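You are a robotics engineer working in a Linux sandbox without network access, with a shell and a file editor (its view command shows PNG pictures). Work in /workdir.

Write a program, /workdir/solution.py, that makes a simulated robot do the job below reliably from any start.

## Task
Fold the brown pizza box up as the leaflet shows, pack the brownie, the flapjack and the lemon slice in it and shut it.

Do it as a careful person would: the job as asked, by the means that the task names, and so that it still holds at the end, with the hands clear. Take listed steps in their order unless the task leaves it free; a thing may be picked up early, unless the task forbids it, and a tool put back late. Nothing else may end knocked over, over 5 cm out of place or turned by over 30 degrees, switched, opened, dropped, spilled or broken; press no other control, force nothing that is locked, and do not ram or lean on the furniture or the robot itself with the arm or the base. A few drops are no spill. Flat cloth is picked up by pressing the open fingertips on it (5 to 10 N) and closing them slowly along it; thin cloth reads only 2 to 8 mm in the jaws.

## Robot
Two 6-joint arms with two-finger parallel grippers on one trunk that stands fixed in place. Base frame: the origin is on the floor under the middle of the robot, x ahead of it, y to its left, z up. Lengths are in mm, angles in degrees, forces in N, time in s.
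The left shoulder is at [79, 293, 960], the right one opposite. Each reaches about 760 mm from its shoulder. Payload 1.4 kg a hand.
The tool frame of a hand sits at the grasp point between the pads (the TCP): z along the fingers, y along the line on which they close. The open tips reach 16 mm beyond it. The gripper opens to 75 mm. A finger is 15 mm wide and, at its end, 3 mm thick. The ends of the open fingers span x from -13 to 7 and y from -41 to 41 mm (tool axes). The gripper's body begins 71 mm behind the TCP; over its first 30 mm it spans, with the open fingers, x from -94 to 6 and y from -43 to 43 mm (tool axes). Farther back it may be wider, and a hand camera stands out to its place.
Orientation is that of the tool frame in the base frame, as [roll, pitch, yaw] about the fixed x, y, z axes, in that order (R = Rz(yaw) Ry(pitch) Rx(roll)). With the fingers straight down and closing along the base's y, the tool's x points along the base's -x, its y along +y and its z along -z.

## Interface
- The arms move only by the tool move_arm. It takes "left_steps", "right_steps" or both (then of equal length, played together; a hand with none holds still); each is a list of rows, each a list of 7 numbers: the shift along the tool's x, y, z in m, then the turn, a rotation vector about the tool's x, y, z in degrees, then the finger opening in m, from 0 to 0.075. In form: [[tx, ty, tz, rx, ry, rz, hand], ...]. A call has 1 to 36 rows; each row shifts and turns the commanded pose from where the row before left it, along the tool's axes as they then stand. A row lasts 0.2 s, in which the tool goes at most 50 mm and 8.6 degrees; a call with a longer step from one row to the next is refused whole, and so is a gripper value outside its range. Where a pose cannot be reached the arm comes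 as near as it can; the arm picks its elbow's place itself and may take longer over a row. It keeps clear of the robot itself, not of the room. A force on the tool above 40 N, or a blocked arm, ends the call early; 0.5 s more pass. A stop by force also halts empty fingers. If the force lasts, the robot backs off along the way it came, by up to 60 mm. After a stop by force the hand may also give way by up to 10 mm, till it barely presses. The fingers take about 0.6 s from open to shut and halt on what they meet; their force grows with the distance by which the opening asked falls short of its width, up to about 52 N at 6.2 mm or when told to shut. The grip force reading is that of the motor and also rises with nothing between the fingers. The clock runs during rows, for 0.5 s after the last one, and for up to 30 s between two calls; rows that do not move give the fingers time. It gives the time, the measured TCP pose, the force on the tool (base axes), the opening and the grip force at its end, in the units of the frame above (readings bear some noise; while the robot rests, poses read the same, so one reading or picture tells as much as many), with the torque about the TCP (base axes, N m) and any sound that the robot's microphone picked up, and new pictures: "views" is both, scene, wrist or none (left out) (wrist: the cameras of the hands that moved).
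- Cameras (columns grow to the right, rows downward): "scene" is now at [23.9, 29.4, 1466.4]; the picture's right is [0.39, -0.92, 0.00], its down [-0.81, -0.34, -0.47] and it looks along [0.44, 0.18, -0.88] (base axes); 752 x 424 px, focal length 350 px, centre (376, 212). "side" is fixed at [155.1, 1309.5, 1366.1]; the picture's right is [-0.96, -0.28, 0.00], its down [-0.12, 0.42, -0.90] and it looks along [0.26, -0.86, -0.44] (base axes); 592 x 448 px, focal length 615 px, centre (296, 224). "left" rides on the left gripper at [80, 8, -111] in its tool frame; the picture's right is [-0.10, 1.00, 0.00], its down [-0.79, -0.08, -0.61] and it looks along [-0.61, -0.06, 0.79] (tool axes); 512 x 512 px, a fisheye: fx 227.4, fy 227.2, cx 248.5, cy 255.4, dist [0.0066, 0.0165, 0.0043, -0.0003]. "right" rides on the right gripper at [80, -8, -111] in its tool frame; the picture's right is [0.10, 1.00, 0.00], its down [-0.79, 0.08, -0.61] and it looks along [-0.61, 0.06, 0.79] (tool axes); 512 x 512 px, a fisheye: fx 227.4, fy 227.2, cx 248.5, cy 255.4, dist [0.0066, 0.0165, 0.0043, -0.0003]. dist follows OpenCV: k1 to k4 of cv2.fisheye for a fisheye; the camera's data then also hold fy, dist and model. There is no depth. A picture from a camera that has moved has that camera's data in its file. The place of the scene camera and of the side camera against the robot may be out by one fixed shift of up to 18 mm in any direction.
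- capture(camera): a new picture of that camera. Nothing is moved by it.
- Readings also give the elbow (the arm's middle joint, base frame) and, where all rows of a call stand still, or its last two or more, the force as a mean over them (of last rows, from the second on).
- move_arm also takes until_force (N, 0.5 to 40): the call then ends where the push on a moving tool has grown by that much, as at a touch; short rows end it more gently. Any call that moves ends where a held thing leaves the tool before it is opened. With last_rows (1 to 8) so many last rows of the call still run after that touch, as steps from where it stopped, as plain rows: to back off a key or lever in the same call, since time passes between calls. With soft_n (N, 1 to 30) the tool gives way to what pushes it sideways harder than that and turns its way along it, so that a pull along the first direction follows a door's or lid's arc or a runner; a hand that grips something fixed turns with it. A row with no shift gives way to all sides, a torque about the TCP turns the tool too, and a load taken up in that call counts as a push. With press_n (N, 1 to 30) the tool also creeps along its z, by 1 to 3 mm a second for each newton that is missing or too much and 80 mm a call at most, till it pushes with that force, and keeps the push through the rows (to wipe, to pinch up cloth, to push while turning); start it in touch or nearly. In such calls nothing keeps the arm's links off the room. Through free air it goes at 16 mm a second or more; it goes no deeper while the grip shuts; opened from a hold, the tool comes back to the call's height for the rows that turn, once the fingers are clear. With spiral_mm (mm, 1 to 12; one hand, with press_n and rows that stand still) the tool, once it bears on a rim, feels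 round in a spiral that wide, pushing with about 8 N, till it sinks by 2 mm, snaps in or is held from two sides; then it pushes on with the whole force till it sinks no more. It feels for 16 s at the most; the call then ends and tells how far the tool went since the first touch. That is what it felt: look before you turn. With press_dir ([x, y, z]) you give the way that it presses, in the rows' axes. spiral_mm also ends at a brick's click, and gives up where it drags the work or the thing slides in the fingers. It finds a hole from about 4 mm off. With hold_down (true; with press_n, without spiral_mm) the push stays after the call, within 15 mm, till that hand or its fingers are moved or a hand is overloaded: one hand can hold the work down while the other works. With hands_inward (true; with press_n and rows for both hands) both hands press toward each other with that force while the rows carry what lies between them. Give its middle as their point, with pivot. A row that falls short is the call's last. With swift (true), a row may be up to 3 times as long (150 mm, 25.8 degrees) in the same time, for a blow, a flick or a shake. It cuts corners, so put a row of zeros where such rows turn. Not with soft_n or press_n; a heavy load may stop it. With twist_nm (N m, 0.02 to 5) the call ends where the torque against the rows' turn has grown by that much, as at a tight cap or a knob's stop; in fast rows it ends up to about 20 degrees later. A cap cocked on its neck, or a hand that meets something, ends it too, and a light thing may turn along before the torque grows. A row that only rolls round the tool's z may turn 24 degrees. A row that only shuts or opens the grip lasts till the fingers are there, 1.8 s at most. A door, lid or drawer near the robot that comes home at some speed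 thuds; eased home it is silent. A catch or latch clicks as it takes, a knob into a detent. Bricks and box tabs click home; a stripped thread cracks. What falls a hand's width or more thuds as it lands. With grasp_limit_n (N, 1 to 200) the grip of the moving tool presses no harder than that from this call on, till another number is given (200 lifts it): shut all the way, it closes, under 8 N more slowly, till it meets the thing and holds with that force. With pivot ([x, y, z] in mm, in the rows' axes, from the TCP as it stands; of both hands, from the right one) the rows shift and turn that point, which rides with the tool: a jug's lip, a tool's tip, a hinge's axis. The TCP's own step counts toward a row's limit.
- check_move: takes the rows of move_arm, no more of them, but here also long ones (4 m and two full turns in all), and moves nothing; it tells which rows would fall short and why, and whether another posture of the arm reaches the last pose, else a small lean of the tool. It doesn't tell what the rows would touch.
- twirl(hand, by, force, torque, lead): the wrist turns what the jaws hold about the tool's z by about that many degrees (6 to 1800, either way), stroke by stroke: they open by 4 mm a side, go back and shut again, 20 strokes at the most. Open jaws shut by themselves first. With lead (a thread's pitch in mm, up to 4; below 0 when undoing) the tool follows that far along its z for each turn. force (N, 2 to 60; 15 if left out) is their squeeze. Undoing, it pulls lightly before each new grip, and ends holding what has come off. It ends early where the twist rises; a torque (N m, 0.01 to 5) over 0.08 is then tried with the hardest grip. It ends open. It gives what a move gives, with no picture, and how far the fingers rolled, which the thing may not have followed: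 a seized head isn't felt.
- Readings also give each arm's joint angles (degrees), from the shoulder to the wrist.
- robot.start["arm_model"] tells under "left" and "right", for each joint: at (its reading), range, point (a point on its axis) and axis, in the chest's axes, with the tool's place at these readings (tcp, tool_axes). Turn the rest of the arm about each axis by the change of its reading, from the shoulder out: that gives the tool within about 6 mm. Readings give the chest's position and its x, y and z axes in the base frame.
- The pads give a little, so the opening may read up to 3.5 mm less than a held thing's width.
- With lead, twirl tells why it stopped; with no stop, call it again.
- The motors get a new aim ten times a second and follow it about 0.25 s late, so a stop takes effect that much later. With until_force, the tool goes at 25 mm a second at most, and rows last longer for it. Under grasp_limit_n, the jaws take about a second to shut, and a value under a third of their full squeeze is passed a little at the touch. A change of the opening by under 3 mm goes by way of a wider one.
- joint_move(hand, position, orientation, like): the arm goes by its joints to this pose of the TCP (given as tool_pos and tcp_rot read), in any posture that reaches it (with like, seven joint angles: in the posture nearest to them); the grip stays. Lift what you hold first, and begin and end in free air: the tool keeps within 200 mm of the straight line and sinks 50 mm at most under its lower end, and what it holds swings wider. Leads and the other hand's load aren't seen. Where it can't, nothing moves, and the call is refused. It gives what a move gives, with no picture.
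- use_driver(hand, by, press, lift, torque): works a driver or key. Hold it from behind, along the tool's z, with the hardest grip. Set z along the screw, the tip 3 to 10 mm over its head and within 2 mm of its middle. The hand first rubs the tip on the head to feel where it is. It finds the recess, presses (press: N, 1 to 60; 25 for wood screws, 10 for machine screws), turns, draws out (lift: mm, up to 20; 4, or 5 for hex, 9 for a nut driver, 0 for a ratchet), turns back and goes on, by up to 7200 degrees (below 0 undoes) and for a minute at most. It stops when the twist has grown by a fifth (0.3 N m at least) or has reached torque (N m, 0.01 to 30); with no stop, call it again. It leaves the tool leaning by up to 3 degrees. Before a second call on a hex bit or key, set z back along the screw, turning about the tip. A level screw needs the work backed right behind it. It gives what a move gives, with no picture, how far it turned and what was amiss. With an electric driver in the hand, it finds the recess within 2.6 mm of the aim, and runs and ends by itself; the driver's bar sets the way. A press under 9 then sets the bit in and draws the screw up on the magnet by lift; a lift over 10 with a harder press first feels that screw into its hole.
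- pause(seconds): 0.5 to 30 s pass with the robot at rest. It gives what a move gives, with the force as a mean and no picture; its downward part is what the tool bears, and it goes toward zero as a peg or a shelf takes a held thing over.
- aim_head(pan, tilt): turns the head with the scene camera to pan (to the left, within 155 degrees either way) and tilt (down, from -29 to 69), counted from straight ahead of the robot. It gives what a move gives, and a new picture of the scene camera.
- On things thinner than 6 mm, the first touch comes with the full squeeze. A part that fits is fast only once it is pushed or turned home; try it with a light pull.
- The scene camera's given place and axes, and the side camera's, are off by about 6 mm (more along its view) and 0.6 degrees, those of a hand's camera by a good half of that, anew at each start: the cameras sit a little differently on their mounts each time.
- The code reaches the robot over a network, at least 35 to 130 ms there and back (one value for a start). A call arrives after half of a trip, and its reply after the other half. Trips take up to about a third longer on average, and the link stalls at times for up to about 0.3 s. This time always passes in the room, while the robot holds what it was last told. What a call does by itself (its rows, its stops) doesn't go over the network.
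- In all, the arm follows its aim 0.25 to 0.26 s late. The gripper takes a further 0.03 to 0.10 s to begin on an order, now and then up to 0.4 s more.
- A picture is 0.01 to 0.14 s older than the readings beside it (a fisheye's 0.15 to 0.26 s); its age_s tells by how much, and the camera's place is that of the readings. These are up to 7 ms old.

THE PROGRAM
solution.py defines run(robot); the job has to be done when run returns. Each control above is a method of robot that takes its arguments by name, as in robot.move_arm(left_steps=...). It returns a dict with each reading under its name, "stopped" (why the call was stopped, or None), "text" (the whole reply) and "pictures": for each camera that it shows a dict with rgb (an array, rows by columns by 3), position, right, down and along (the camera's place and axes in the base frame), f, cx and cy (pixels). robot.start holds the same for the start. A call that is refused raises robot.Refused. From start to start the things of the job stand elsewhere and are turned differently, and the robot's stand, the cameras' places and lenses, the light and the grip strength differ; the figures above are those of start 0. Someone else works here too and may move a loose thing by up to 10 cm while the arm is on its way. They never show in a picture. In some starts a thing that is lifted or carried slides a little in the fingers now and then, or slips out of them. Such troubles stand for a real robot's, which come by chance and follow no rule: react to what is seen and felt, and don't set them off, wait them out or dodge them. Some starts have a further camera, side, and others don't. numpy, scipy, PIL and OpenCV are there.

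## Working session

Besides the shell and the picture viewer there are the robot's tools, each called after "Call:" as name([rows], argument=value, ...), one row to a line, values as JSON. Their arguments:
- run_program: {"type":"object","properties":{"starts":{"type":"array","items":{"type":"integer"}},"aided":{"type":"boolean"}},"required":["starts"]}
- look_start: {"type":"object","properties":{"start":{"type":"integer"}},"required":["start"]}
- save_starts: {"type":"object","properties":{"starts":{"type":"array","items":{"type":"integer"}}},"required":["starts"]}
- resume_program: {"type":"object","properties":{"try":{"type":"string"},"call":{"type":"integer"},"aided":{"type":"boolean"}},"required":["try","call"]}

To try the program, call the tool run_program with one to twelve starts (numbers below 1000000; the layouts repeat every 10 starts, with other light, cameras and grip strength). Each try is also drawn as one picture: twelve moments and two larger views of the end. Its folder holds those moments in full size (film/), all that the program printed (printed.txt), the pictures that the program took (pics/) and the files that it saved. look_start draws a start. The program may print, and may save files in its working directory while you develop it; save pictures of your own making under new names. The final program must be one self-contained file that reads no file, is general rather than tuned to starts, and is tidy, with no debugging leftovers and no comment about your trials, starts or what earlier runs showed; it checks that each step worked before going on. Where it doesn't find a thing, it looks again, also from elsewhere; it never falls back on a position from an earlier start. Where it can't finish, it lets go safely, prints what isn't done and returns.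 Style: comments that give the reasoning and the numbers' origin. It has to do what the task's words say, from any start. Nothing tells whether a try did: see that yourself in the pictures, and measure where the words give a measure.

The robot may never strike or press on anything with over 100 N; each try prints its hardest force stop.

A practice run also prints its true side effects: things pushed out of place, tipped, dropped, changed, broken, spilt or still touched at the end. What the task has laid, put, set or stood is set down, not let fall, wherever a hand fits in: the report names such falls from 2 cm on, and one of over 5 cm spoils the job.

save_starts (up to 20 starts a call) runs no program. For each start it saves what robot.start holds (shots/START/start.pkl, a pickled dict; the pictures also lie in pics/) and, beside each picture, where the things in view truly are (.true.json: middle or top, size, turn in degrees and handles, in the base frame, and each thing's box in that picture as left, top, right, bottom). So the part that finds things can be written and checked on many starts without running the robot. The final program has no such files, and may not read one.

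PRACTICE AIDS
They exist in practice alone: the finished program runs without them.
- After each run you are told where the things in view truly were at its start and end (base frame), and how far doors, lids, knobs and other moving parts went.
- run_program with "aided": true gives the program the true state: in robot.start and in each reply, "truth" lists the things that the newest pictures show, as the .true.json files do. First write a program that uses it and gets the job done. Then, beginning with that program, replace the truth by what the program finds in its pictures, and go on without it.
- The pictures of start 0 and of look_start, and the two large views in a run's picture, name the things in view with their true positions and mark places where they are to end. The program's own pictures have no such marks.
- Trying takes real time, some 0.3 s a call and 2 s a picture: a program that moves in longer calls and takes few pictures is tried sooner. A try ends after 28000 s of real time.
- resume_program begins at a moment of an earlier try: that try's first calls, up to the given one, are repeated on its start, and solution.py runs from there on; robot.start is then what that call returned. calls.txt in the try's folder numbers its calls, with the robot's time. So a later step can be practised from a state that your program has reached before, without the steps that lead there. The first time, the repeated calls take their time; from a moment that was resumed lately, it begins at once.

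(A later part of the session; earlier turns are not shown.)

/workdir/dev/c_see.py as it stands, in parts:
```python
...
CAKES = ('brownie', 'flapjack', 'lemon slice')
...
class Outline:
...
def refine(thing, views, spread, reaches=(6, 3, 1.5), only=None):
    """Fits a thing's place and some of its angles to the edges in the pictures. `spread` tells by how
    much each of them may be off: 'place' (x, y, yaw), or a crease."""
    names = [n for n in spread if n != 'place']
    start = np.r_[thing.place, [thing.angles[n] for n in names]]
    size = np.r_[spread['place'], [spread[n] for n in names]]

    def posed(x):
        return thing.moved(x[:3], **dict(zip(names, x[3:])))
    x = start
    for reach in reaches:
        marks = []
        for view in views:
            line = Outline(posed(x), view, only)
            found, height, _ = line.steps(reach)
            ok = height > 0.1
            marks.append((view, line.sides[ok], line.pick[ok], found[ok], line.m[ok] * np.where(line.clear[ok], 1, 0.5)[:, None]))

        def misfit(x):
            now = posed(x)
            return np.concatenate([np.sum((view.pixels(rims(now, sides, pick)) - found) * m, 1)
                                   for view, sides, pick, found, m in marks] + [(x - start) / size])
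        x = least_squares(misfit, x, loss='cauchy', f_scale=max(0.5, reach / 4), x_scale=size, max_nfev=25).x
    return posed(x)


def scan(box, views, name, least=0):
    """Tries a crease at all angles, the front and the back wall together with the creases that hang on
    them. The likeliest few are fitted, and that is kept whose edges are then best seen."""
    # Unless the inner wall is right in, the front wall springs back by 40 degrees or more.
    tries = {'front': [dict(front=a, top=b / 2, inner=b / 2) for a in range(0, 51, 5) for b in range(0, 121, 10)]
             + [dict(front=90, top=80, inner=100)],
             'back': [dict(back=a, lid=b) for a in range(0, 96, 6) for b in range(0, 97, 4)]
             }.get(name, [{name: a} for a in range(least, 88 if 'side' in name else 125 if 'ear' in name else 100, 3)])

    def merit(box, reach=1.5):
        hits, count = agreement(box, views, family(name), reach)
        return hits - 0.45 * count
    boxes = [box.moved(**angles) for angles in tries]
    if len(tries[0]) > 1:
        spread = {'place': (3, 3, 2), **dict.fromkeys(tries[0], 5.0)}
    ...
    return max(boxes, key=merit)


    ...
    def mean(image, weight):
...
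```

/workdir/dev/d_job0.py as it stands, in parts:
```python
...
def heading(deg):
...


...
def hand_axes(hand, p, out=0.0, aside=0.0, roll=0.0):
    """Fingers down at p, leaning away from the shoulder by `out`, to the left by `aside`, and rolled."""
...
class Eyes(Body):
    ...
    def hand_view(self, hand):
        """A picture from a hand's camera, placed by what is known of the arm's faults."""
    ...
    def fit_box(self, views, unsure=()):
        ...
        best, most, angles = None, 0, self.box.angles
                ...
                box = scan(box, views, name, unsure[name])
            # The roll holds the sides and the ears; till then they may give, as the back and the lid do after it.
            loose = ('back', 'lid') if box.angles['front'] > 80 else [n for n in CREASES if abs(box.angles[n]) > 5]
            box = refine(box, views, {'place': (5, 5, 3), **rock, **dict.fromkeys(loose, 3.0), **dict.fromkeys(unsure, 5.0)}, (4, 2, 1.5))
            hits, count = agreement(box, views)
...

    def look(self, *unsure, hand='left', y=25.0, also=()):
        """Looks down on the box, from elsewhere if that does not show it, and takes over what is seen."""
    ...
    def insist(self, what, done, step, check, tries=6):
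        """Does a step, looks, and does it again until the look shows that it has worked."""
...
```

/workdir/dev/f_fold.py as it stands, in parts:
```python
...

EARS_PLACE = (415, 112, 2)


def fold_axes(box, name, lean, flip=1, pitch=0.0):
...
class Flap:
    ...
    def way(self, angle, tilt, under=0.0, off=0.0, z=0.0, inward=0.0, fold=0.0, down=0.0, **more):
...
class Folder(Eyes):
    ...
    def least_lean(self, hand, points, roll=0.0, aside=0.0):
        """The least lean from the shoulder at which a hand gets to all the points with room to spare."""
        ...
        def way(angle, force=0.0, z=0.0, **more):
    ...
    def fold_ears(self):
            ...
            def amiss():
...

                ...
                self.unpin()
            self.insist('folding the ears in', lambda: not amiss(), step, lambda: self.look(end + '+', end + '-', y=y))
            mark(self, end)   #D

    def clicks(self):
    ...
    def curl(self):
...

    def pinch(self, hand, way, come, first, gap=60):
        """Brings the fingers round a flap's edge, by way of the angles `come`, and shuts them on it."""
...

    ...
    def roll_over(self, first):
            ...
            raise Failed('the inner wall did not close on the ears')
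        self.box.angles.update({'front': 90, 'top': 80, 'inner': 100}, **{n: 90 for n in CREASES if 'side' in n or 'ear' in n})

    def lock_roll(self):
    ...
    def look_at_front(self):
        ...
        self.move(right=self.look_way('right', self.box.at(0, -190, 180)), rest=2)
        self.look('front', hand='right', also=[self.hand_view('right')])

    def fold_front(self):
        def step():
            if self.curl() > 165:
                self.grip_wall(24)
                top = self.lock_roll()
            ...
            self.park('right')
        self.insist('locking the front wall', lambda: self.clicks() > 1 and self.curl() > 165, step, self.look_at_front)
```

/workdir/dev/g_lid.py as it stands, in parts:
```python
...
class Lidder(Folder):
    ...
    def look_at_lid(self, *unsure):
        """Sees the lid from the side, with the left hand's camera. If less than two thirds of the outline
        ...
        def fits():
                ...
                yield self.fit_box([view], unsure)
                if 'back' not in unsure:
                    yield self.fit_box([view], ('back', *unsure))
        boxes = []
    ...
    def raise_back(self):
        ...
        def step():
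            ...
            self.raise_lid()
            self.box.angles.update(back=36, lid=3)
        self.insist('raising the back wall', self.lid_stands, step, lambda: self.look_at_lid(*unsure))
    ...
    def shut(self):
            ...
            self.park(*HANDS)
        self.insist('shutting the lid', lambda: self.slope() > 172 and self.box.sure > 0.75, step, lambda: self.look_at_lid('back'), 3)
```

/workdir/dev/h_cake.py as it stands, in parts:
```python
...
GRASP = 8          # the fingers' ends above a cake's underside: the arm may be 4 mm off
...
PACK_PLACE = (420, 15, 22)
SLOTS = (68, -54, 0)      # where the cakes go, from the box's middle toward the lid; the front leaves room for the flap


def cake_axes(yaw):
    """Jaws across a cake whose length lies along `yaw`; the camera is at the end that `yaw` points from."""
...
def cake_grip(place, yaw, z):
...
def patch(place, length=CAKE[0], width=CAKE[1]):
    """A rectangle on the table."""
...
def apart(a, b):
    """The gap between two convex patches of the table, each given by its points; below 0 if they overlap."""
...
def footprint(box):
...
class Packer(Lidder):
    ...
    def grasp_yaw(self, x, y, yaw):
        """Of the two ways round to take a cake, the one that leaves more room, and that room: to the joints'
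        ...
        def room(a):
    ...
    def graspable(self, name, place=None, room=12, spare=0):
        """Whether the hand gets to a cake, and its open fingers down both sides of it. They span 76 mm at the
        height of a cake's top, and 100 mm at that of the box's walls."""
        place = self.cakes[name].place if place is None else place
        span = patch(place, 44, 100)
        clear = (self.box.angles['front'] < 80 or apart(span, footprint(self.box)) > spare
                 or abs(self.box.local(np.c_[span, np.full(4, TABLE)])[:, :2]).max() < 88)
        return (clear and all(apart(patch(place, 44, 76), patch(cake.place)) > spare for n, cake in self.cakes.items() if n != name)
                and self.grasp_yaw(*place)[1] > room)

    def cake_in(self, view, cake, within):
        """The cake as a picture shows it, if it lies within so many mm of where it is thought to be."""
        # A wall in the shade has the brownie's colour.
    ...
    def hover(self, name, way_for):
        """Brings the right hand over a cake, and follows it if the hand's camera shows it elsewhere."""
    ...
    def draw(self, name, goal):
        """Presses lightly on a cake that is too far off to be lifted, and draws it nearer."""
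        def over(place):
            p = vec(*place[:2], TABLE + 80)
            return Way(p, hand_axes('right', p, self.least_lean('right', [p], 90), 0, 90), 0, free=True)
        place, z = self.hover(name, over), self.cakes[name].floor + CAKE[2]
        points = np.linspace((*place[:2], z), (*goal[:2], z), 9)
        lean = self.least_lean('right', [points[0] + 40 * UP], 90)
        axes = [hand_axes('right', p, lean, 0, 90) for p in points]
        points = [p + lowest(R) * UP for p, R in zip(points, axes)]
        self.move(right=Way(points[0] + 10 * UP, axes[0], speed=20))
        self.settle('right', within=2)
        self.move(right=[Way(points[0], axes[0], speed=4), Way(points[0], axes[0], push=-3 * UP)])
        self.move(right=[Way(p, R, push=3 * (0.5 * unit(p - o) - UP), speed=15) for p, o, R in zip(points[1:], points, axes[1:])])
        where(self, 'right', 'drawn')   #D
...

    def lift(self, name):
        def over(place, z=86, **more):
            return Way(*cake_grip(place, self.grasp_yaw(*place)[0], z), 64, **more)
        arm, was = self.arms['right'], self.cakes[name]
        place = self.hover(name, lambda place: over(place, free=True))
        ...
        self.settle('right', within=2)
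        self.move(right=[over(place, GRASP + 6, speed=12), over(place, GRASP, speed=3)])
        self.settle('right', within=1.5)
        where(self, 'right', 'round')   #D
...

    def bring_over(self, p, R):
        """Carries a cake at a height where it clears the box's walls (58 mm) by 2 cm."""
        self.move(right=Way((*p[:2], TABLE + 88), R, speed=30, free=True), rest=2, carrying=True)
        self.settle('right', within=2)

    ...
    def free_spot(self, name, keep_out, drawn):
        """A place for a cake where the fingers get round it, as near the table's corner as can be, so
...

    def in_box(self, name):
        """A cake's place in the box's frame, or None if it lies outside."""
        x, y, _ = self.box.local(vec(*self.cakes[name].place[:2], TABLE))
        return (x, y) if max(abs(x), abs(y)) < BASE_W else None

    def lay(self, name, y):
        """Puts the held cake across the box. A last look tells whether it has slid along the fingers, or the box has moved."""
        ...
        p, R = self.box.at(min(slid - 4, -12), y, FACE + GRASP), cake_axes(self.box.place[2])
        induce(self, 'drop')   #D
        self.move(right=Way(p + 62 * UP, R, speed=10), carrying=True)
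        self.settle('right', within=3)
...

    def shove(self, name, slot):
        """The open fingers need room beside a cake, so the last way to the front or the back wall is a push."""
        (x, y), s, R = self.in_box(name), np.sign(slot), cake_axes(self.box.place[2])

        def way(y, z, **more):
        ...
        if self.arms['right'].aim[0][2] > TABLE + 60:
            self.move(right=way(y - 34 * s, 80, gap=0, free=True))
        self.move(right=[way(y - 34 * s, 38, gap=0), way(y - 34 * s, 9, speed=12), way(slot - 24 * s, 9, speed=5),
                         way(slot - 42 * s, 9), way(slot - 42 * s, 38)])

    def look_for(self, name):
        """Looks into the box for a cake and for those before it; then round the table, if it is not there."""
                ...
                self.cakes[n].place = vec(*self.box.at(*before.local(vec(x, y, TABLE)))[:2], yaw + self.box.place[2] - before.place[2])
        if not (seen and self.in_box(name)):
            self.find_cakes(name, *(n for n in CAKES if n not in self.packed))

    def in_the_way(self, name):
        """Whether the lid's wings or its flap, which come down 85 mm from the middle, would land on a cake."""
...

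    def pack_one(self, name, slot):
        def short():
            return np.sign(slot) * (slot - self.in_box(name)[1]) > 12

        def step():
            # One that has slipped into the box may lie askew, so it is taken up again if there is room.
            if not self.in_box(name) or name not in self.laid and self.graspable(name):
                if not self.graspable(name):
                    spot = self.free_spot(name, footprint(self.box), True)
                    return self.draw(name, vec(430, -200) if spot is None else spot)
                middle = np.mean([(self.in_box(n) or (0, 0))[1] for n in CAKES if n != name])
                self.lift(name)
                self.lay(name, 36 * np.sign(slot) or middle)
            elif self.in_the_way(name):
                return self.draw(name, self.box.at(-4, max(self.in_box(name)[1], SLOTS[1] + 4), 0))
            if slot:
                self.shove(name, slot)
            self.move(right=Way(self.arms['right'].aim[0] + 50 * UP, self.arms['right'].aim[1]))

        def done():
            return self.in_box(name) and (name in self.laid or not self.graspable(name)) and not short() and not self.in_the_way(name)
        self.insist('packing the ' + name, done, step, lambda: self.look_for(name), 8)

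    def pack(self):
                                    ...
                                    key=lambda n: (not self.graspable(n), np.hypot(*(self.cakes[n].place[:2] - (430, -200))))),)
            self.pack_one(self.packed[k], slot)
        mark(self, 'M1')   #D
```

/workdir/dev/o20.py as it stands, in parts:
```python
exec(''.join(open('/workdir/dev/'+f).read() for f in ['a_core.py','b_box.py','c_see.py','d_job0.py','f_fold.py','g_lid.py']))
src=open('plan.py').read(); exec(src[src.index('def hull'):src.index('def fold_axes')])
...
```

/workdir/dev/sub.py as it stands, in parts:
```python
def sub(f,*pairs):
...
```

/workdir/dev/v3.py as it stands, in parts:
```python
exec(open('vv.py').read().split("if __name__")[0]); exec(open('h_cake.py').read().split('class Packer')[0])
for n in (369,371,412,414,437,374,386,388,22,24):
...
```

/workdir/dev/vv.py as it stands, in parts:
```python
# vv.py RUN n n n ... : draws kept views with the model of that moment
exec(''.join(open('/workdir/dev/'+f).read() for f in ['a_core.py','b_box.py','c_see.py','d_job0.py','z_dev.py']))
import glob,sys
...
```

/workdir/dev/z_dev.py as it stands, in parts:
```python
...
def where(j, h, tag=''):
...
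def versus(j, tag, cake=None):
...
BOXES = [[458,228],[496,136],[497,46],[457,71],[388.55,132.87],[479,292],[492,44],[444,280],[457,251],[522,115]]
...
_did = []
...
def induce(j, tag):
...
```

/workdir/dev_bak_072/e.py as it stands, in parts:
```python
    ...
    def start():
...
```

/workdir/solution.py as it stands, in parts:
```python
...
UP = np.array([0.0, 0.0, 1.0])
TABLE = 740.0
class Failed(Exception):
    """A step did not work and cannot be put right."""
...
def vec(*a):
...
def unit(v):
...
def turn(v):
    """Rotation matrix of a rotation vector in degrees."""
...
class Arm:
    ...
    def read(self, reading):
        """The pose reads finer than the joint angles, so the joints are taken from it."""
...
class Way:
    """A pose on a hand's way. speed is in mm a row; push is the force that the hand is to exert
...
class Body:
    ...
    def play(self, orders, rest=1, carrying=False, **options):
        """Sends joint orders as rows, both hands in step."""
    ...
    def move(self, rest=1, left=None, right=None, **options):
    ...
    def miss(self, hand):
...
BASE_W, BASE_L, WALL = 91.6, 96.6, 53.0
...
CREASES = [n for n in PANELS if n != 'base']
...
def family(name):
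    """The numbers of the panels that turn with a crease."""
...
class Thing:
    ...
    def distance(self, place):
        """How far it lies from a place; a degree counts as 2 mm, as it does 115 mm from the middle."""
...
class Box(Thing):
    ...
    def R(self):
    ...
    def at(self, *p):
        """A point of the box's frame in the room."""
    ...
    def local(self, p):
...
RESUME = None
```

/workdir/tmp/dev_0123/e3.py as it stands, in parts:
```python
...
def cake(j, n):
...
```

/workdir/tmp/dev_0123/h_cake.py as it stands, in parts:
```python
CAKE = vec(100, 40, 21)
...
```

```bash
cd /workdir/dev; cat a_core.py
```

```text
import copy
import re

import cv2
import numpy as np
from scipy.ndimage import gaussian_filter, map_coordinates
from scipy.optimize import least_squares
from scipy.spatial import ConvexHull
from scipy.spatial.transform import Rotation

HANDS = ('left', 'right')
SIDE = {'left': 1.0, 'right': -1.0}
UP = np.array([0.0, 0.0, 1.0])
TABLE = 740.0


class Failed(Exception):
    """A step did not work and cannot be put right."""


# ---------------------------------------------------------------- geometry

def vec(*a):
    return np.array(a, float)


def unit(v):
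    v = np.asarray(v, float)
    return v / np.linalg.norm(v)


def turn(v):
    """Rotation matrix of a rotation vector in degrees."""
    return cv2.Rodrigues(np.radians(np.asarray(v, float)))[0]


def turn_of(R):
    return np.degrees(Rotation.from_matrix(R).as_rotvec())


def cosd(a):
    return np.cos(np.radians(a))


def sind(a):
    return np.sin(np.radians(a))


def frame(z, x):
    """Tool axes with the fingers along z and the camera as near to x as can be."""
    z = unit(z)
    x = unit(np.asarray(x, float) - z * np.dot(x, z))
    return np.c_[x, np.cross(z, x), z]


# The arm's links, from arm_model with all joints turned back to zero.
RANGE = np.array([[-148, 173], [-88, 118], [2, 175], [-88, 88], [2, 178], [-118, 118]], float)
UPPER, FORE, KINK = 264.0, np.hypot(60, 245), np.degrees(np.arctan2(60, 245))


def links(hand, q):
    """Points on the six joint axes, the axes, and the TCP's pose, for a faultless arm."""
    s = SIDE[hand]
    steps = [(60, 300 * s, 960), (20, 0, 0), (0, 0, 264), (-60, 0, 245), (0, 0, 74), (0, 0, 0)]
    axes = [(0, 0, -s), (0, 1, 0), (0, 1, 0), (0, 1, 0), (-s, 0, 0), (0, 1, 0)]
    p, R, P, A = np.zeros(3), np.eye(3), [], []
    for step, axis, angle in zip(steps, axes, q):
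        p = p + R @ step
        P.append(p)
        A.append(R @ axis)
        R = R @ turn(np.multiply(axis, angle))
    return (np.array(P), np.array(A), p + R @ (44, -166.3 * s, 0),
            R @ np.array([[1, 0, 0], [0, 0, -s], [0, s, 0]]))


def joints_for(hand, p, R):
    """Elbow-up joint angles for a TCP pose, and the room left to the nearest limit in degrees.
    The last 12 mm of the reach are not used: with a straight elbow, friction reads as 40 N."""
    s, x, z = SIDE[hand], R[:, 0], R[:, 2]
    w = p - 166.3 * z - 44 * x - (60, 300 * s, 960)
    swing = np.arctan2(w[1], w[0])
    out = vec(np.cos(swing), np.sin(swing), 0)
    pitch = np.arctan2(z @ out, z[2]) % (2 * np.pi)
    r, h = w @ out - 20 - 74 * np.sin(pitch), w[2] - 74 * np.cos(pitch)
    bend = np.arccos(np.clip((r * r + h * h - UPPER ** 2 - FORE ** 2) / (2 * UPPER * FORE), -1, 1))
    lean = np.arctan2(r, h) - np.arctan2(FORE * np.sin(bend), UPPER + FORE * np.cos(bend))
    x0 = np.cos(pitch) * out - np.sin(pitch) * UP
    q = np.degrees([-s * swing, lean, bend, pitch - lean - bend,
                    np.arccos(np.clip(s * (z[0] * out[1] - z[1] * out[0]), -1, 1)),
                    -s * np.arctan2(np.cross(x0, x) @ z, x0 @ x)]) + vec(0, 0, KINK, -KINK, 0, 0)
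    return q, min((q - RANGE[:, 0]).min(), (RANGE[:, 1] - q).min(), (UPPER + FORE - np.hypot(r, h) - 12) / 1.5)


# ---------------------------------------------------------------- the arms

TIP = vec(0, 0, 16)                                   # middle of the fingers' ends, from the TCP
PLAY = vec(0.17, 0.0, 0.0, 0.13, 0.22, 0.26)          # half the gears' backlash, degrees
STIFF = np.radians(vec(80, 80, 80, 10, 10, 10))       # joint stiffness, N m a degree
BASE_MIDDLE = vec(400, 0, 800)


class Arm:
    """One arm: how it differs from a faultless one, its friction, and what it was last told.

    All poses outside this class are true poses of the fingers' ends ("the tip")."""

    def __init__(self, hand, reading):
        self.hand = hand
        self.fault = np.zeros(18)      # joint zeros (6), shift and turn of the base (6) and of the camera (6)
        self.fingers = np.zeros(3)     # where the camera sees the tip, against where it should be
        self.drag = np.array([[0.4, 1.2, 1.1, 0.8, 0.7, 0.6]] * 2)   # lag by friction, going down and going up
        self.way = np.zeros(6)         # the way that each joint last went
        self.gap = 75.0
        self.read(reading)
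        self.told = self.q.copy()
        self.aim = self.pose()
        self.aim_q = self.q.copy()
        self.push = np.zeros(6)

    def read(self, reading):
        """The pose reads finer than the joint angles, so the joints are taken from it."""
        R = Rotation.from_euler('xyz', reading[self.hand + '_tcp_rot'], degrees=True).as_matrix()
        self.q = joints_for(self.hand, vec(*reading[self.hand + '_tool_pos']), R)[0]
        self.force = vec(*reading.get(self.hand + '_mean force', reading[self.hand + '_contact_force']))
        self.opening = reading[self.hand + '_finger_gap']

    def mount(self, q, way, fault):
        """True pose of the tool frame that the camera's data refer to."""
        _, _, p, R = links(self.hand, q + fault[:6] - PLAY * way)
        B = turn(fault[9:12])
        p, R = B @ (p - BASE_MIDDLE) + BASE_MIDDLE + fault[6:9], B @ R
        return p + R @ fault[12:15], R @ turn(fault[15:18])

    def pose(self, q=None):
        p, R = self.mount(self.q if q is None else q, self.way, self.fault)
        return p + R @ (TIP + self.fingers), R

    def solve(self, p, R):
        """Joint readings (backlash aside) that bring the tip to a pose, and the room left."""
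        f = self.fault
        Rf = R @ turn(f[15:18]).T
        pf = p - R @ (TIP + self.fingers) - Rf @ f[12:15]
        B = turn(f[9:12])
        q, room = joints_for(self.hand, B.T @ (pf - f[6:9] - BASE_MIDDLE) + BASE_MIDDLE, B.T @ Rf)
        q = q - f[:6]
        return q, min(room, (q - RANGE[:, 0]).min(), (RANGE[:, 1] - q).min())

    def order(self, p, R, push):
        """The joint order that brings the tip to a pose: past it by each joint's friction,
        and by the give of the soft joints under the force that the tip is to exert."""
        q, room = self.solve(p, R)
        if room < 0:
            raise Failed('the %s hand cannot reach %s' % (self.hand, np.round(p)))
        step = q - self.aim_q
        self.way = np.clip(self.way + step / 0.12, -1, 1)
        self.aim, self.aim_q, self.push = (p, R), q, push
        P, A, tcp, axes = links(self.hand, q)
        give = (np.cross(A, (tcp + axes @ TIP - P) / 1000) @ push[:3] + A @ push[3:]) / STIFF
        q = q + self.way * (PLAY + np.where(self.way > 0, self.drag[1], self.drag[0]))
        # An arm counts as blocked once it stays about 110 mm behind its order.
        for share in np.arange(1, 0, -0.03):
            if np.linalg.norm(links(self.hand, q + share * give)[2] - tcp) < 100:
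                break
        return q + share * give

    def force_for(self, shift):
        """The change of push that would move the tip so far, were it free."""
        P, A, tcp, axes = links(self.hand, self.q)
        J = np.cross(A, tcp + axes @ TIP - P)
        return np.linalg.solve(J.T @ (J * np.radians(1 / STIFF)[:, None]) / 1000, shift)

    def rows_to(self, q, gap):
        """Rows from the last order to a new one; one row, unless that would be too long."""
        _, _, p0, R0 = links(self.hand, self.told)
        _, _, p1, R1 = links(self.hand, q)
        spin = turn_of(R0.T @ R1)
        self.told, self.gap = q, gap
        return R0.T @ (p1 - p0), spin, gap


def cut_rows(shift, spin, gap, n):
    return [[*(turn(spin * i / n).T @ shift / n / 1000), *(spin / n), gap / 1000] for i in range(n)]


class Way:
    """A pose on a hand's way. speed is in mm a row; push is the force that the hand is to exert
    (at the tip, or at the point `at`), and twist a torque on top of it.
    The tip goes there in a straight line or, if `free`, by turning each joint evenly."""

    def __init__(self, p, R, gap=None, speed=35.0, push=(0, 0, 0), at=None, twist=(0, 0, 0), free=False):
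        self.p, self.R, self.gap, self.speed, self.free = vec(*p), R, gap, speed, free
        self.push = np.r_[push, vec(*twist) + (0 if at is None else np.cross(at - self.p, push) / 1000)]


class Body:
    """Moves the hands along ways given in true coordinates."""

    def __init__(self, robot):
        self.robot = robot
        self.last = robot.start
        self.arms = {h: Arm(h, robot.start) for h in HANDS}
        self.heard = ''

    def call(self, name, **args):
        reply = getattr(self.robot, name)(**args)
        if 'left_tool_pos' in reply:
            self.last = reply
            for arm in self.arms.values():
                arm.read(reply)
        self.heard += ' '.join(line for line in reply['text'].split('\n') if 'sound' in line or 'hear' in line)
        return reply

    def orders(self, hand, ways):
        arm, out = self.arms[hand], []
        gap = arm.gap
        for w in ways:
            (p0, R0), push0, gap0 = arm.aim, arm.push, gap
            gap = gap if w.gap is None else w.gap
            spin = turn_of(R0.T @ w.R)
            n = int(np.ceil(max(np.linalg.norm(w.p - p0) / w.speed, np.linalg.norm(spin) / min(7.0, 2.5 + w.speed / 4),
                                np.linalg.norm((w.push - push0) * (1, 1, 1, 5, 5, 5)) / 3.0, abs(gap - gap0) / 25.0, 1)))
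            q0, q1 = arm.aim_q, arm.solve(w.p, w.R)[0]
            for t in np.arange(1, n + 1) / n:
                p, R = p0 + (w.p - p0) * t, R0 @ turn(spin * t)
                if w.free and t < 1:
                    p, R = arm.pose(q0 + (q1 - q0) * t + PLAY * arm.way)
                out.append((arm.order(p, R, push0 + (w.push - push0) * t), gap0 + (gap - gap0) * t))
        return out

    def play(self, orders, rest=1, carrying=False, **options):
        """Sends joint orders as rows, both hands in step."""
        count, done = max(len(o) for o in orders.values()) + rest, 0
        while done < count:
            rows, owner = {h: [] for h in orders}, []
            while done < count and len(owner) < 30:
                legs = {h: self.arms[h].rows_to(*o[min(done, len(o) - 1)]) for h, o in orders.items()}
                n = max(int(max(np.linalg.norm(s) / 49.0, np.linalg.norm(r) / 8.4)) + 1 for s, r, _ in legs.values())
                for h in orders:
                    rows[h] += cut_rows(*legs[h], n)
                owner += [done] * n
                done += 1
            reply = self.call('move_arm', **{h + '_steps': r for h, r in rows.items()}, **options)
            why = reply['stopped'] or ''.join(line for line in reply['text'].split('\n') if 'out of reach' in line)
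            if not why:
                continue
            if reply['stopped']:      # a stop lets both arms go slack
                orders = {h: orders.get(h, [(arm.told, arm.gap)]) for h, arm in self.arms.items()}
            for h in orders:
                self.arms[h].told = self.arms[h].q.copy()
            if 'held thing' in why and not carrying:
                # Card that touches both fingers counts as held; its coming free is no mishap.
                row = re.search(r'row (\d+)', why)
                done = min(owner[min(int(row[1]), len(owner)) - 1] if row else done, count - 1)
                continue
            for h in orders:
                arm = self.arms[h]
                arm.aim, arm.aim_q, arm.push = arm.pose(), arm.q.copy(), np.zeros(6)
            raise Failed('a move was cut short: ' + why)

    def move(self, rest=1, left=None, right=None, **options):
        ways = {h: w if isinstance(w, list) else [w] for h, w in zip(HANDS, (left, right)) if w}
        self.play({h: self.orders(h, w) for h, w in ways.items()}, rest, **options)

    def release(self, hand, way, **options):
        """Opens the fingers and waits till they read so: a hand that rose sooner would take the work along."""
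        for _ in range(3):
            self.move(**{hand: way}, rest=3, **options)
            if self.arms[hand].opening > way.gap - 8:
                return
        raise Failed('the %s fingers do not open' % hand)

    def miss(self, hand):
        arm = self.arms[hand]
        return arm.pose()[0] - arm.aim[0]

    def settle(self, *hands, within=1.0):
        """In free air: nudges each joint that has stuck short of its aim, or slid past it."""
        for _ in range(3):
            orders = {}
            for h in hands:
                arm = self.arms[h]
                if np.linalg.norm(self.miss(h)) < within:
                    continue
                left = arm.aim_q + PLAY * arm.way - arm.q
                q = arm.told.copy()
                for j in np.nonzero(abs(left) > 0.06)[0]:
                    s = np.sign(left[j])
                    if (arm.told[j] - arm.q[j]) * s > 0.6 * arm.drag[int(s > 0), j]:
                        q[j] += left[j]
                    else:
                        q[j] = arm.aim_q[j] + s * (PLAY[j] + 0.9 * arm.drag[int(s > 0), j])
                    arm.way[j] = s
                orders[h] = [(q, arm.gap)]
            if not orders:
                return
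            before = {h: self.arms[h].q.copy() for h in orders}
            LOG('      settle', *[self.miss(h) for h in orders])   #D
            self.play(orders, rest=2)      # the soft arm swings for about 0.4 s after a step
            for h in orders:
                self.learn_drag(h, before[h], 0.08)

    def learn_drag(self, hand, before, least):
        """A joint that has just crept toward its order lags it by exactly its friction."""
        arm = self.arms[hand]
        for j in range(6):
            s = np.sign(arm.q[j] - before[j])
            lag = (arm.told[j] - arm.q[j]) * s
            if abs(arm.q[j] - before[j]) > least and s == arm.way[j] and 0 < lag < 2.5:
                arm.drag[int(s > 0), j] += 0.35 * (lag - arm.drag[int(s > 0), j])
```

```bash
cd /workdir; ./lg 080_start64 170 | awk '/MARK K8/{f=1} f' | grep -v settle | head -70; cat dev/v11.py | head -20; cat sum
```

```text
== MARK K8 call 323 t 752.1
 fit 412 495
 fit 412 495
V 329 look [424.4 15.4 21.2] err [-1.3 -2.3 -0.4] front 90/90 top 80/82 inner 100/97 back 29/30 lid 5/ flap 68/68 side+ 90/89 fe+ 90/90 be+ 90/86 wing+ 89/ side- 90/89 fe
 cake brownie 0.69
 cake flapjack 0.83
 cake lemon slice 0.86
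V 332 found brownie [326.3 -159.9 -41.1] err [-3.3 0.2 0.3]
V 332 found flapjack [475.3 -170. -50.3] err [-2.6 -2.2 0.1]
V 332 found lemon slice [593.8 -134.6 -52.2] err [-2.2 -3. 0.2]
== MARK M call 332 t 770.3
 cake flapjack 0.77
V 334 hover flapjack [474.8 -173.5 -51.] err [-3.1 -5.7 -0.6]
 339 round r at [-26.3 -183.4 7.1] miss [-1.3 -0.4 0.5] F [-0. 0.4 2.4] gap 64.2
 340 cake grip 16.2 gap 39.7 tips [-46.3 -189.4 5.1] [-8.3 -177.7 5.] F [-0.2 0.4 2.6]
 confirm [1.3 0.9 0.5] [1.3 0.9 0.5] [333, 333, 336]
 slid -12
 350 laid grip 16.1 gap 39.7 tips [-16.1 15.5 8.1] [-16.2 55.2 7.9] F [1.2 1.1 4.7]
 fit 421 513
V 356 look [424.9 16.7 21.7] err [-0.8 -1. 0.2] front 90/90 top 80/82 inner 100/97 back 30/30 lid 4/ flap 68/68 side+ 90/89 fe+ 90/90 be+ 90/86 wing+ 89/ side- 90/89 fe- 
 cake flapjack 0.81
V 357 inside flapjack [398.3 73. 18.] err [-0.8 0. -0.6]
 cake brownie 0.82
V 359 hover brownie [322.6 -158.7 -40.9] err [-7. 1.4 0.5]
 364 round r at [-165.7 -114.4 5.8] miss [-0.1 -0. -0.7] F [0.8 -0.6 1.9] gap 63.8
 365 cake grip 16 gap 39.6 tips [-183.3 -123.8 4.8] [-148.2 -105.5 4.8] F [0.2 -0.2 2.9]
 # 367 [stopped in row 11 (right hand) the held thing left the tool; the commanded pose is now the measured one]
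!! packing the brownie a move was cut short stopped in row 11 (right hand) the held thing left the tool; the commanded pose is now the measured one
 fit 421 529
V 372 look [425.7 14. 21.] err [0. -4.7 -0.6] front 90/90 top 80/82 inner 100/97 back 27/30 lid 7/ flap 68/68 side+ 90/89 fe+ 90/90 be+ 90/86 wing+ 89/ side- 90/89 fe- 90
 cake flapjack 0.82
V 373 inside flapjack [400.3 70.2 17.4] err [1.1 -2.9 -1.2]
 cake brownie 0.17
 cake brownie 0.57
 cake lemon slice 0.87
V 375 found brownie [360.6 -126.3 -67.9] err [-2.1 0.7 -1.5]
V 375 found lemon slice [593.8 -134.6 -52.1] err [-2.1 -3. 0.3]
 cake brownie 0.59
V 377 hover brownie [359.9 -129.4 -67.1] err [-2.9 -2.3 -0.7]
 381 drawn r at [-121.4 -153.5 22.] miss [-1.5 -13.1 2.5] F [3.8 -0.2 -1.9] gap 0
 fit 430 540
V 384 look [424.4 17.6 21.7] err [-1.3 -1.2 0.1] front 90/90 top 80/82 inner 100/97 back 28/30 lid 7/ flap 68/68 side+ 90/89 fe+ 90/90 be+ 90/86 wing+ 89/ side- 90/89 fe-
 cake flapjack 0.80
V 385 inside flapjack [398.1 73.7 18.1] err [-1.1 0.6 -0.5]
 cake brownie 0.15
 cake brownie 0.56
 cake lemon slice 0.87
V 387 found brownie [361.1 -128.4 -67.8] err [-1.7 0.6 -1.4]
V 387 found lemon slice [593.7 -134.6 -52.2] err [-2.2 -3. 0.2]
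 cake brownie 0.58
V 389 hover brownie [359.6 -130.2 -67.2] err [-3.2 -1.1 -0.8]
 394 drawn r at [-119.4 -146.3 22.5] miss [-1.3 -13. 3.] F [5.1 0.7 -1.5] gap 0
 fit 432 542
V 397 look [424.2 17.9 21.7] err [-1.5 -0.9 0.1] front 90/90 top 80/82 inner 100/97 back 28/30 lid 7/ flap 68/68 side+ 90/89 fe+ 90/90 be+ 90/86 wing+ 89/ side- 90/89 fe-
 cake flapjack 0.79
V 398 inside flapjack [397.9 74.1 17.9] err [-1.3 1.1 -0.7]
 cake brownie 0.15
 cake brownie 0.57
 cake lemon slice 0.86
V 400 found brownie [361.1 -128.4 -67.7] err [-1.7 0.7 -1.3]
V 400 found lemon slice [593.8 -134.6 -52.2] err [-2.2 -3. 0.2]
 cake brownie 0.55
V 402 hover brownie [359.8 -130.5 -67.] err [-3. -1.4 -0.6]
 408 drawn r at [-118.5 -145.8 23.5] miss [-0.4 -12.2 4.] F [4.4 -0. -2.1] gap 0.2
 fit 428 537
V 411 look [424.7 18.1 21.8] err [-1. -0.7 0.2] front 90/90 top 80/82 inner 100/97 back 28/30 lid 7/ flap 68/68 side+ 90/89 fe+ 90/90 be+ 90/86 wing+ 89/ side- 90/89 fe- 
 cake flapjack 0.80
V 412 inside flapjack [398.2 74.4 17.7] err [-0.9 1.4 -0.9]
 cake brownie 0.14
 cake brownie 0.57
# v11.py RUN:n[:unsure] ... : refits and draws, cropped
exec(open('/workdir/dev/vv.py').read().split("if __name__")[0])
ims=[]
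for a in sys.argv[1:]:
    run,n,*u=a.split(':')
    v,b,c,t,g=kept(run,n)
    j=object.__new__(Eyes); j.box=b
    f=j.fit_box([v],u)
    im=draw(v,[f],2); uv=511-v.pixels(np.concatenate(f.corners())); c=((uv.min(0)+uv.max(0))/2*2).astype(int)
    im=np.ascontiguousarray(np.pad(im,((300,300),(330,330),(0,0)))[c[1]+60:c[1]+540,c[0]:c[0]+660])
    cv2.putText(im,a+' '+' '.join('%.0f'%f.angles[k] for k in ('back','lid','wing+','wing-','flap')),(3,14),0,.5,(255,0,0),1); ims.append(im)
save('a',grid(ims,min(3,len(ims))))
#!/bin/bash
cd /workdir; for d in runs/$1_*; do echo "${d#runs/} $(grep MARK $d/log.txt|tail -1 | cut -c9-)"; grep -E '^!!|Failed |Failed:|Error' $d/log.txt | grep -v 'raise Failed' | cut -c1-${2:-150} | uniq -c; done
```

```bash
cd /workdir/dev; cat > /tmp/ed1.py <<'EOF'
from sub import sub
sub('h_cake.py',
("""SLOTS = (68, -54, 0)      # where the cakes go, from the box's middle toward the lid; the front leaves room for the flap
""", """# Where each cake is laid, from the box's middle toward the lid, and where it is then pushed to, so that there is
# room for the fingers beside the next. The box fills from the back, so no cake is carried over another.
SLOTS = ((36, 68), (-4, 26), (-38, -38))
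"""),
("""        place = self.cakes[name].place if place is None else place
        span = patch(place, 44, 100)
        clear = (self.box.angles['front'] < 80 or apart(span, footprint(self.box)) > spare
                 or abs(self.box.local(np.c_[span, np.full(4, TABLE)])[:, :2]).max() < 88)
        return (clear and all(apart(patch(place, 44, 76), patch(cake.place)) > spare for n, cake in self.cakes.items() if n != name)
                and self.grasp_yaw(*place)[1] > room)
""", """        place = self.cakes[name].place if place is None else place
        yaw, joints = self.grasp_yaw(*place)
        if self.in_box(place):      # the jaws open 8 mm less there, and the fingers' sloping backs need 88 mm
            span, hand = 68, patch(vec(*(place + 30 * heading(yaw))[:2], yaw), 116, 90)
            clear = abs(self.box.local(np.c_[hand, np.full(4, TABLE)])[:, :2]).max() < BASE_W + 3
        else:
            span, clear = 76, self.box.angles['front'] < 80 or apart(patch(place, 44, 100), footprint(self.box)) > spare
        return clear and joints > room and all(apart(patch(place, 44, span), patch(cake.place)) > spare for n, cake in self.cakes.items() if n != name)
"""),
("""        def over(place):
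            p = vec(*place[:2], TABLE + 80)
            return Way(p, hand_axes('right', p, self.least_lean('right', [p], 90), 0, 90), 0, free=True)
        place, z = self.hover(name, over), self.cakes[name].floor + CAKE[2]
        points = np.linspace((*place[:2], z), (*goal[:2], z), 9)
        lean = self.least_lean('right', [points[0] + 40 * UP], 90)
        axes = [hand_axes('right', p, lean, 0, 90) for p in points]
""", """        inside = self.in_box(self.cakes[name].place)

        def pose(p, first):
            return cake_axes(self.box.place[2]) if inside else hand_axes('right', p, self.least_lean('right', [first], 90), 0, 90)

        def over(place):
            p = vec(*place[:2], TABLE + 80)
            return Way(p, pose(p, p), 0, free=True)
        place, z = self.hover(name, over), self.cakes[name].floor + CAKE[2]
        points = np.linspace((*place[:2], z), (*goal[:2], z), 9)
        if inside:      # the fingers' sloping backs keep clear of the far wall
            points -= max(self.in_box(place)[0] - 10, 0) * self.box.R[:, 0]
        axes = [pose(p, points[0] + 40 * UP) for p in points]
"""),
("""Way(points[0], axes[0], push=-3 * UP)])
        self.move(right=[Way(p, R, push=3 * (0.5 * unit(p - o) - UP), speed=15)""",
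"""Way(points[0], axes[0], push=-6 * UP)])
        where(self, 'right', 'pressed')   #D
        self.move(right=[Way(p, R, push=6 * (0.4 * unit(p - o) - UP), speed=15)"""),
("""            return Way(*cake_grip(place, self.grasp_yaw(*place)[0], z), 64, **more)
""", """            return Way(*cake_grip(place, self.grasp_yaw(*place)[0], z + was.floor - TABLE), 56 if self.in_box(place) else 64, **more)
"""),
("""        self.move(right=[over(place, GRASP + 6, speed=12), over(place, GRASP, speed=3)])
        self.settle""", """        seen = self.cake_in(self.hand_view('right'), self.cakes[name], (110, 110))
        if seen: versus(self, 'low', seen)   #D
        if seen and seen.distance(place) > 15:
            raise Failed('the %s has been moved' % name)
        self.move(right=[over(place, GRASP + 6, speed=12), over(place, GRASP, speed=3)])
        if self.miss('right')[2] > 8:
            raise Failed('a finger has landed on the %s' % name)
        self.settle"""),
("""    def in_box(self, name):
        \"\"\"A cake's place in the box's frame, or None if it lies outside.\"\"\"
        x, y, _ = self.box.local(vec(*self.cakes[name].place[:2], TABLE))
        return (x, y) if max(abs(x), abs(y)) < BASE_W else None
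""", """    def in_box(self, place):
        \"\"\"A cake's place in the box's frame, or None if it lies outside.\"\"\"
        x, y, _ = self.box.local(vec(*place[:2], TABLE))
        return (x, y) if self.box.angles['front'] > 80 and max(abs(x), abs(y)) < BASE_W else None
"""),
("""the last way to the front or the back wall is a push.\"\"\"
        (x, y), s, R = self.in_box(name), np.sign(slot), cake_axes(self.box.place[2])
""", """the last of its way toward the back wall is a push.\"\"\"
        (x, y), R = self.in_box(self.cakes[name].place), cake_axes(self.box.place[2])
"""),
("""way(y - 34 * s, 80, gap=0, free=True))
        self.move(right=[way(y - 34 * s, 38, gap=0), way(y - 34 * s, 9, speed=12), way(slot - 24 * s, 9, speed=5),
                         way(slot - 42 * s, 9), way(slot - 42 * s, 38)])
""", """way(y - 34, 80, gap=0, free=True))
        self.move(right=[way(y - 34, 38, gap=0), way(y - 34, 9, speed=12), way(slot - 24, 9, speed=5), way(slot - 42, 9), way(slot - 42, 38)])
"""),
("if not (seen and self.in_box(name)):", "if not (seen and self.in_box(seen.place)):"),
("""    def pack_one(self, name, slot):
        def short():
            return np.sign(slot) * (slot - self.in_box(name)[1]) > 12

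        def step():
            # One that has slipped into the box may lie askew, so it is taken up again if there is room.
            if not self.in_box(name) or name not in self.laid and self.graspable(name):
                if not self.graspable(name):
                    spot = self.free_spot(name, footprint(self.box), True)
                    return self.draw(name, vec(430, -200) if spot is None else spot)
                middle = np.mean([(self.in_box(n) or (0, 0))[1] for n in CAKES if n != name])
                self.lift(name)
                self.lay(name, 36 * np.sign(slot) or middle)
            elif self.in_the_way(name):
                return self.draw(name, self.box.at(-4, max(self.in_box(name)[1], SLOTS[1] + 4), 0))
            if slot:
                self.shove(name, slot)
            self.move(right=Way(self.arms['right'].aim[0] + 50 * UP, self.arms['right'].aim[1]))

        def done():
            return self.in_box(name) and (name in self.laid or not self.graspable(name)) and not short() and not self.in_the_way(name)
        self.insist('packing the ' + name, done, step, lambda: self.look_for(name), 8)
""", """    def pack_one(self, name, y, slot):
        draws = []

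        def inside():
            return self.in_box(self.cakes[name].place)

        def placed():
            \"\"\"One that has slipped into the box is taken up and laid properly, unless the fingers get no room for that.\"\"\"
            return inside() and (name in self.laid or len(draws) > 2 and not self.graspable(name))

        def short():
            return slot > y and inside()[1] < slot - 12

        def step():
            if not placed() and self.graspable(name):
                self.lift(name)
                self.lay(name, y)
            elif not inside():
                spot = self.free_spot(name, footprint(self.box), True)
                return self.draw(name, vec(430, -200) if spot is None else spot)
            elif not placed() or self.in_the_way(name):
                draws.append(name)
                return self.draw(name, self.box.at(-10, min(y, 0), 0))
            if short():
                self.shove(name, slot)
            self.move(right=Way(self.arms['right'].aim[0] + 50 * UP, self.arms['right'].aim[1]))
        self.insist('packing the ' + name, lambda: placed() and not short() and not self.in_the_way(name), step, lambda: self.look_for(name), 9)
"""),
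("self.pack_one(self.packed[k], slot)", "self.pack_one(self.packed[k], *slot)"),
("""        self.move(right=Way((*p[:2], TABLE + 88), R, speed=30, free=True), rest=2, carrying=True)
""", """        induce_drop(self, p, R)   #D
        self.move(right=Way((*p[:2], TABLE + 88), R, speed=30, free=True), rest=2, carrying=True)
"""),
("        induce(self, 'drop')   #D\n", ""),
)
sub('c_see.py',
("""        x = least_squares(misfit, x, loss='cauchy', f_scale=max(0.5, reach / 4), x_scale=size, max_nfev=25).x
""", """        x = least_squares(misfit, x, loss='cauchy', f_scale=max(0.5, reach / 4), x_scale=size, max_nfev=25).x
        x = x.clip(start - 6 * size, start + 6 * size)      # an angle that the picture hardly shows would run away
"""),
("""    # Unless the inner wall is right in, the front wall springs back by 40 degrees or more.
""", """    # Unless the inner wall is right in, the front wall springs back by 40 degrees or more.
    lids = [dict(back=a, lid=b) for a in range(0, 96, 6) for b in range(0, 97, 4)]
"""),
("""             + [dict(front=90, top=80, inner=100)],
             'back': [dict(back=a, lid=b) for a in range(0, 96, 6) for b in range(0, 97, 4)]
""", """             + [dict(front=90, top=80, inner=100)],
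             'back': [angles for angles in lids if sum(angles.values()) < 100],      # a lid that is open
             'lid': lids                                                             # or one that may be shut
"""),
("family(name), reach)", "family(next(iter(tries[0]))), reach)"),
)
sub('d_job0.py',
("""            # The roll holds the sides and the ears; till then they may give, as the back and the lid do after it.
            loose = ('back', 'lid') if box.angles['front'] > 80 else [n for n in CREASES if abs(box.angles[n]) > 5]
""", """            # The roll holds the sides; till then they may give, as the back and the lid do after it. Folded ears stay.
            loose = ('back', 'lid') if box.angles['front'] > 80 else [
                n for n in CREASES if abs(box.angles[n]) > 5 and not ('ear' in n and box.angles[n] > 75)]
"""))
sub('f_fold.py',
("""            self.insist('folding the ears in', lambda: not amiss(), step, lambda: self.look(end + '+', end + '-', y=y))
""", """            # A front wall that has been up before hides its ears, and keeps them in.
            ears = [end + s for s in '+-'] if self.box.angles['front'] + self.curl() < 30 else []
            self.insist('folding the ears in', lambda: not amiss(), step, lambda: self.look(*ears, y=y))
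"""),
("""        self.box.angles.update({'front': 90, 'top': 80, 'inner': 100}, **{n: 90 for n in CREASES if 'side' in n or 'ear' in n})
""", """        self.box.angles.update(ROLLED)
"""),
("""EARS_PLACE = (415, 112, 2)
""", """EARS_PLACE = (415, 112, 2)
ROLLED = {'front': 90, 'top': 80, 'inner': 100, **{n: 90 for n in CREASES if 'side' in n or 'ear' in n}}
"""),
("""    def pinch(self""", """    def rolled(self):
        return self.box.angles['front'] > 80 and self.curl() > 165

    def pinch(self"""),
("""also=[self.hand_view('right')])
""", """also=[self.hand_view('right')])
        if self.rolled():
            self.box.angles.update(ROLLED)
"""),
("            if self.curl() > 165:\n", "            if self.rolled():\n"),
("self.clicks() > 1 and self.curl() > 165", "self.clicks() > 1 and self.rolled()"),
)
sub('g_lid.py',
("self.box.angles.update(back=36, lid=3)", "self.box.angles.update(back=36, lid=3, flap=0)"),
("lambda: self.look_at_lid('back'), 3)", "lambda: self.look_at_lid('lid'), 3)"),
("                if 'back' not in unsure:\n", "                if not {'back', 'lid'} & set(unsure):\n"),
)
EOF
PYTHONPATH=. python3 /tmp/ed1.py
cat >> z_dev.py <<'EOF'
# layout: (which cake, share of the way to the lay place, further shift in the box's frame, turn)
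DROPS = {}
def layout(j):
    for t in j.robot.start.get('truth') or ():
        if t['name'] == 'brown pizza box' and RESUME is None:
            return int(np.argmin(np.linalg.norm(np.array(BOXES) - t['centre'][:2], axis=1)))
def induce_drop(j, p, R):
    d = DROPS.get(layout(j))
    if d and j.stage == 8 and len(j.packed) == d[0] and 'drop' not in _did:
        _did.append('drop')
        q = j.box.at(*d[1], 0)
        j.move(right=Way((*q[:2], TABLE + 88), turn(UP * d[2]) @ R, speed=30, free=True), rest=1, carrying=True)
        j.play({'right': [(j.arms['right'].told, 50.0)]}, rest=3)
        raise Failed('INDUCED drop %s' % (d,))
EOF
python3 - <<'EOF'
import re
s=open('z_dev.py').read()
s=re.sub(r"INDUCE = \{.*\}", "INDUCE = {9: 'deep', 3: 120}", s)
s=s.replace("DROPS = {}", "DROPS = {0: (3, (-22, -60), 0), 1: (3, (-5, -45), 8), 2: (2, (-30, -62), -12), 4: (1, (15, -55), -20), 5: (2, (-50, -135), -30), 6: (1, (-22, -93), 0), 7: (3, (-22, -38), 0), 8: (1, (-125, -120), -70)}")
open('z_dev.py','w').write(s)
EOF
cd ..; ./mkall | tail -3; python3 -m pyflakes solution.py | head; cd dev; time ./dry 2>&1 | tail -15
```

```text
The box is folded, packed and shut.
8  f~480,-170 f>320,-192 b>391,42 f>406,5 l~520,-160 l>419,-26
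The box is folded, packed and shut.
9  b>325,-242 b>391,42 f~525,-170 f>406,5 l~525,-200 l>419,-26
right attempt:996 get_ready:914 6 L8 [392. 120. 891.] [ 55.  52.  47.  62. 110.  47.]
phantom right attempt:996 get_ready:914 -40 L0 [397. 103. 891.] [ 54.  52.  46.  65. 110.  48.]
apart attempt:996 push_ear:1231 32 L9 row 20
apart attempt:996 push_ear:1234 39 L9 row 0
left bend:1593 pinch:1281 7 L9 [477. 387. 997.] [-27.  37.  55.  81.  48. -27.]
left fold_wing:1615 bend:1601 9 L0 [ 249.   97. 1026.] [47.  1. 89. 79. 90.  2.]
right get_ready:911 park:831 8 L6 [ 236. -486.  990.] [-41.   3.  95.  80.  91. -34.]
plate attempt:996 slide:1078 32 L4 row 8
right attempt:996 place_blank:1205 12 L4 [372. 159. 901.] [ 64.  50.  53.  54. 102. -57.]
right withdraw:988 draw_back:980 9 L8 [ 457. -177.  951.] [11. 31. 67. 79. 90. 84.]
left get_ready:911 park:831 5 L9 [290. 117. 996.] [33. 12. 84. 83. 89. 36.]
python3.13: No module named pyflakes

real	0m41.643s
user	0m41.543s
sys	0m0.131s
```

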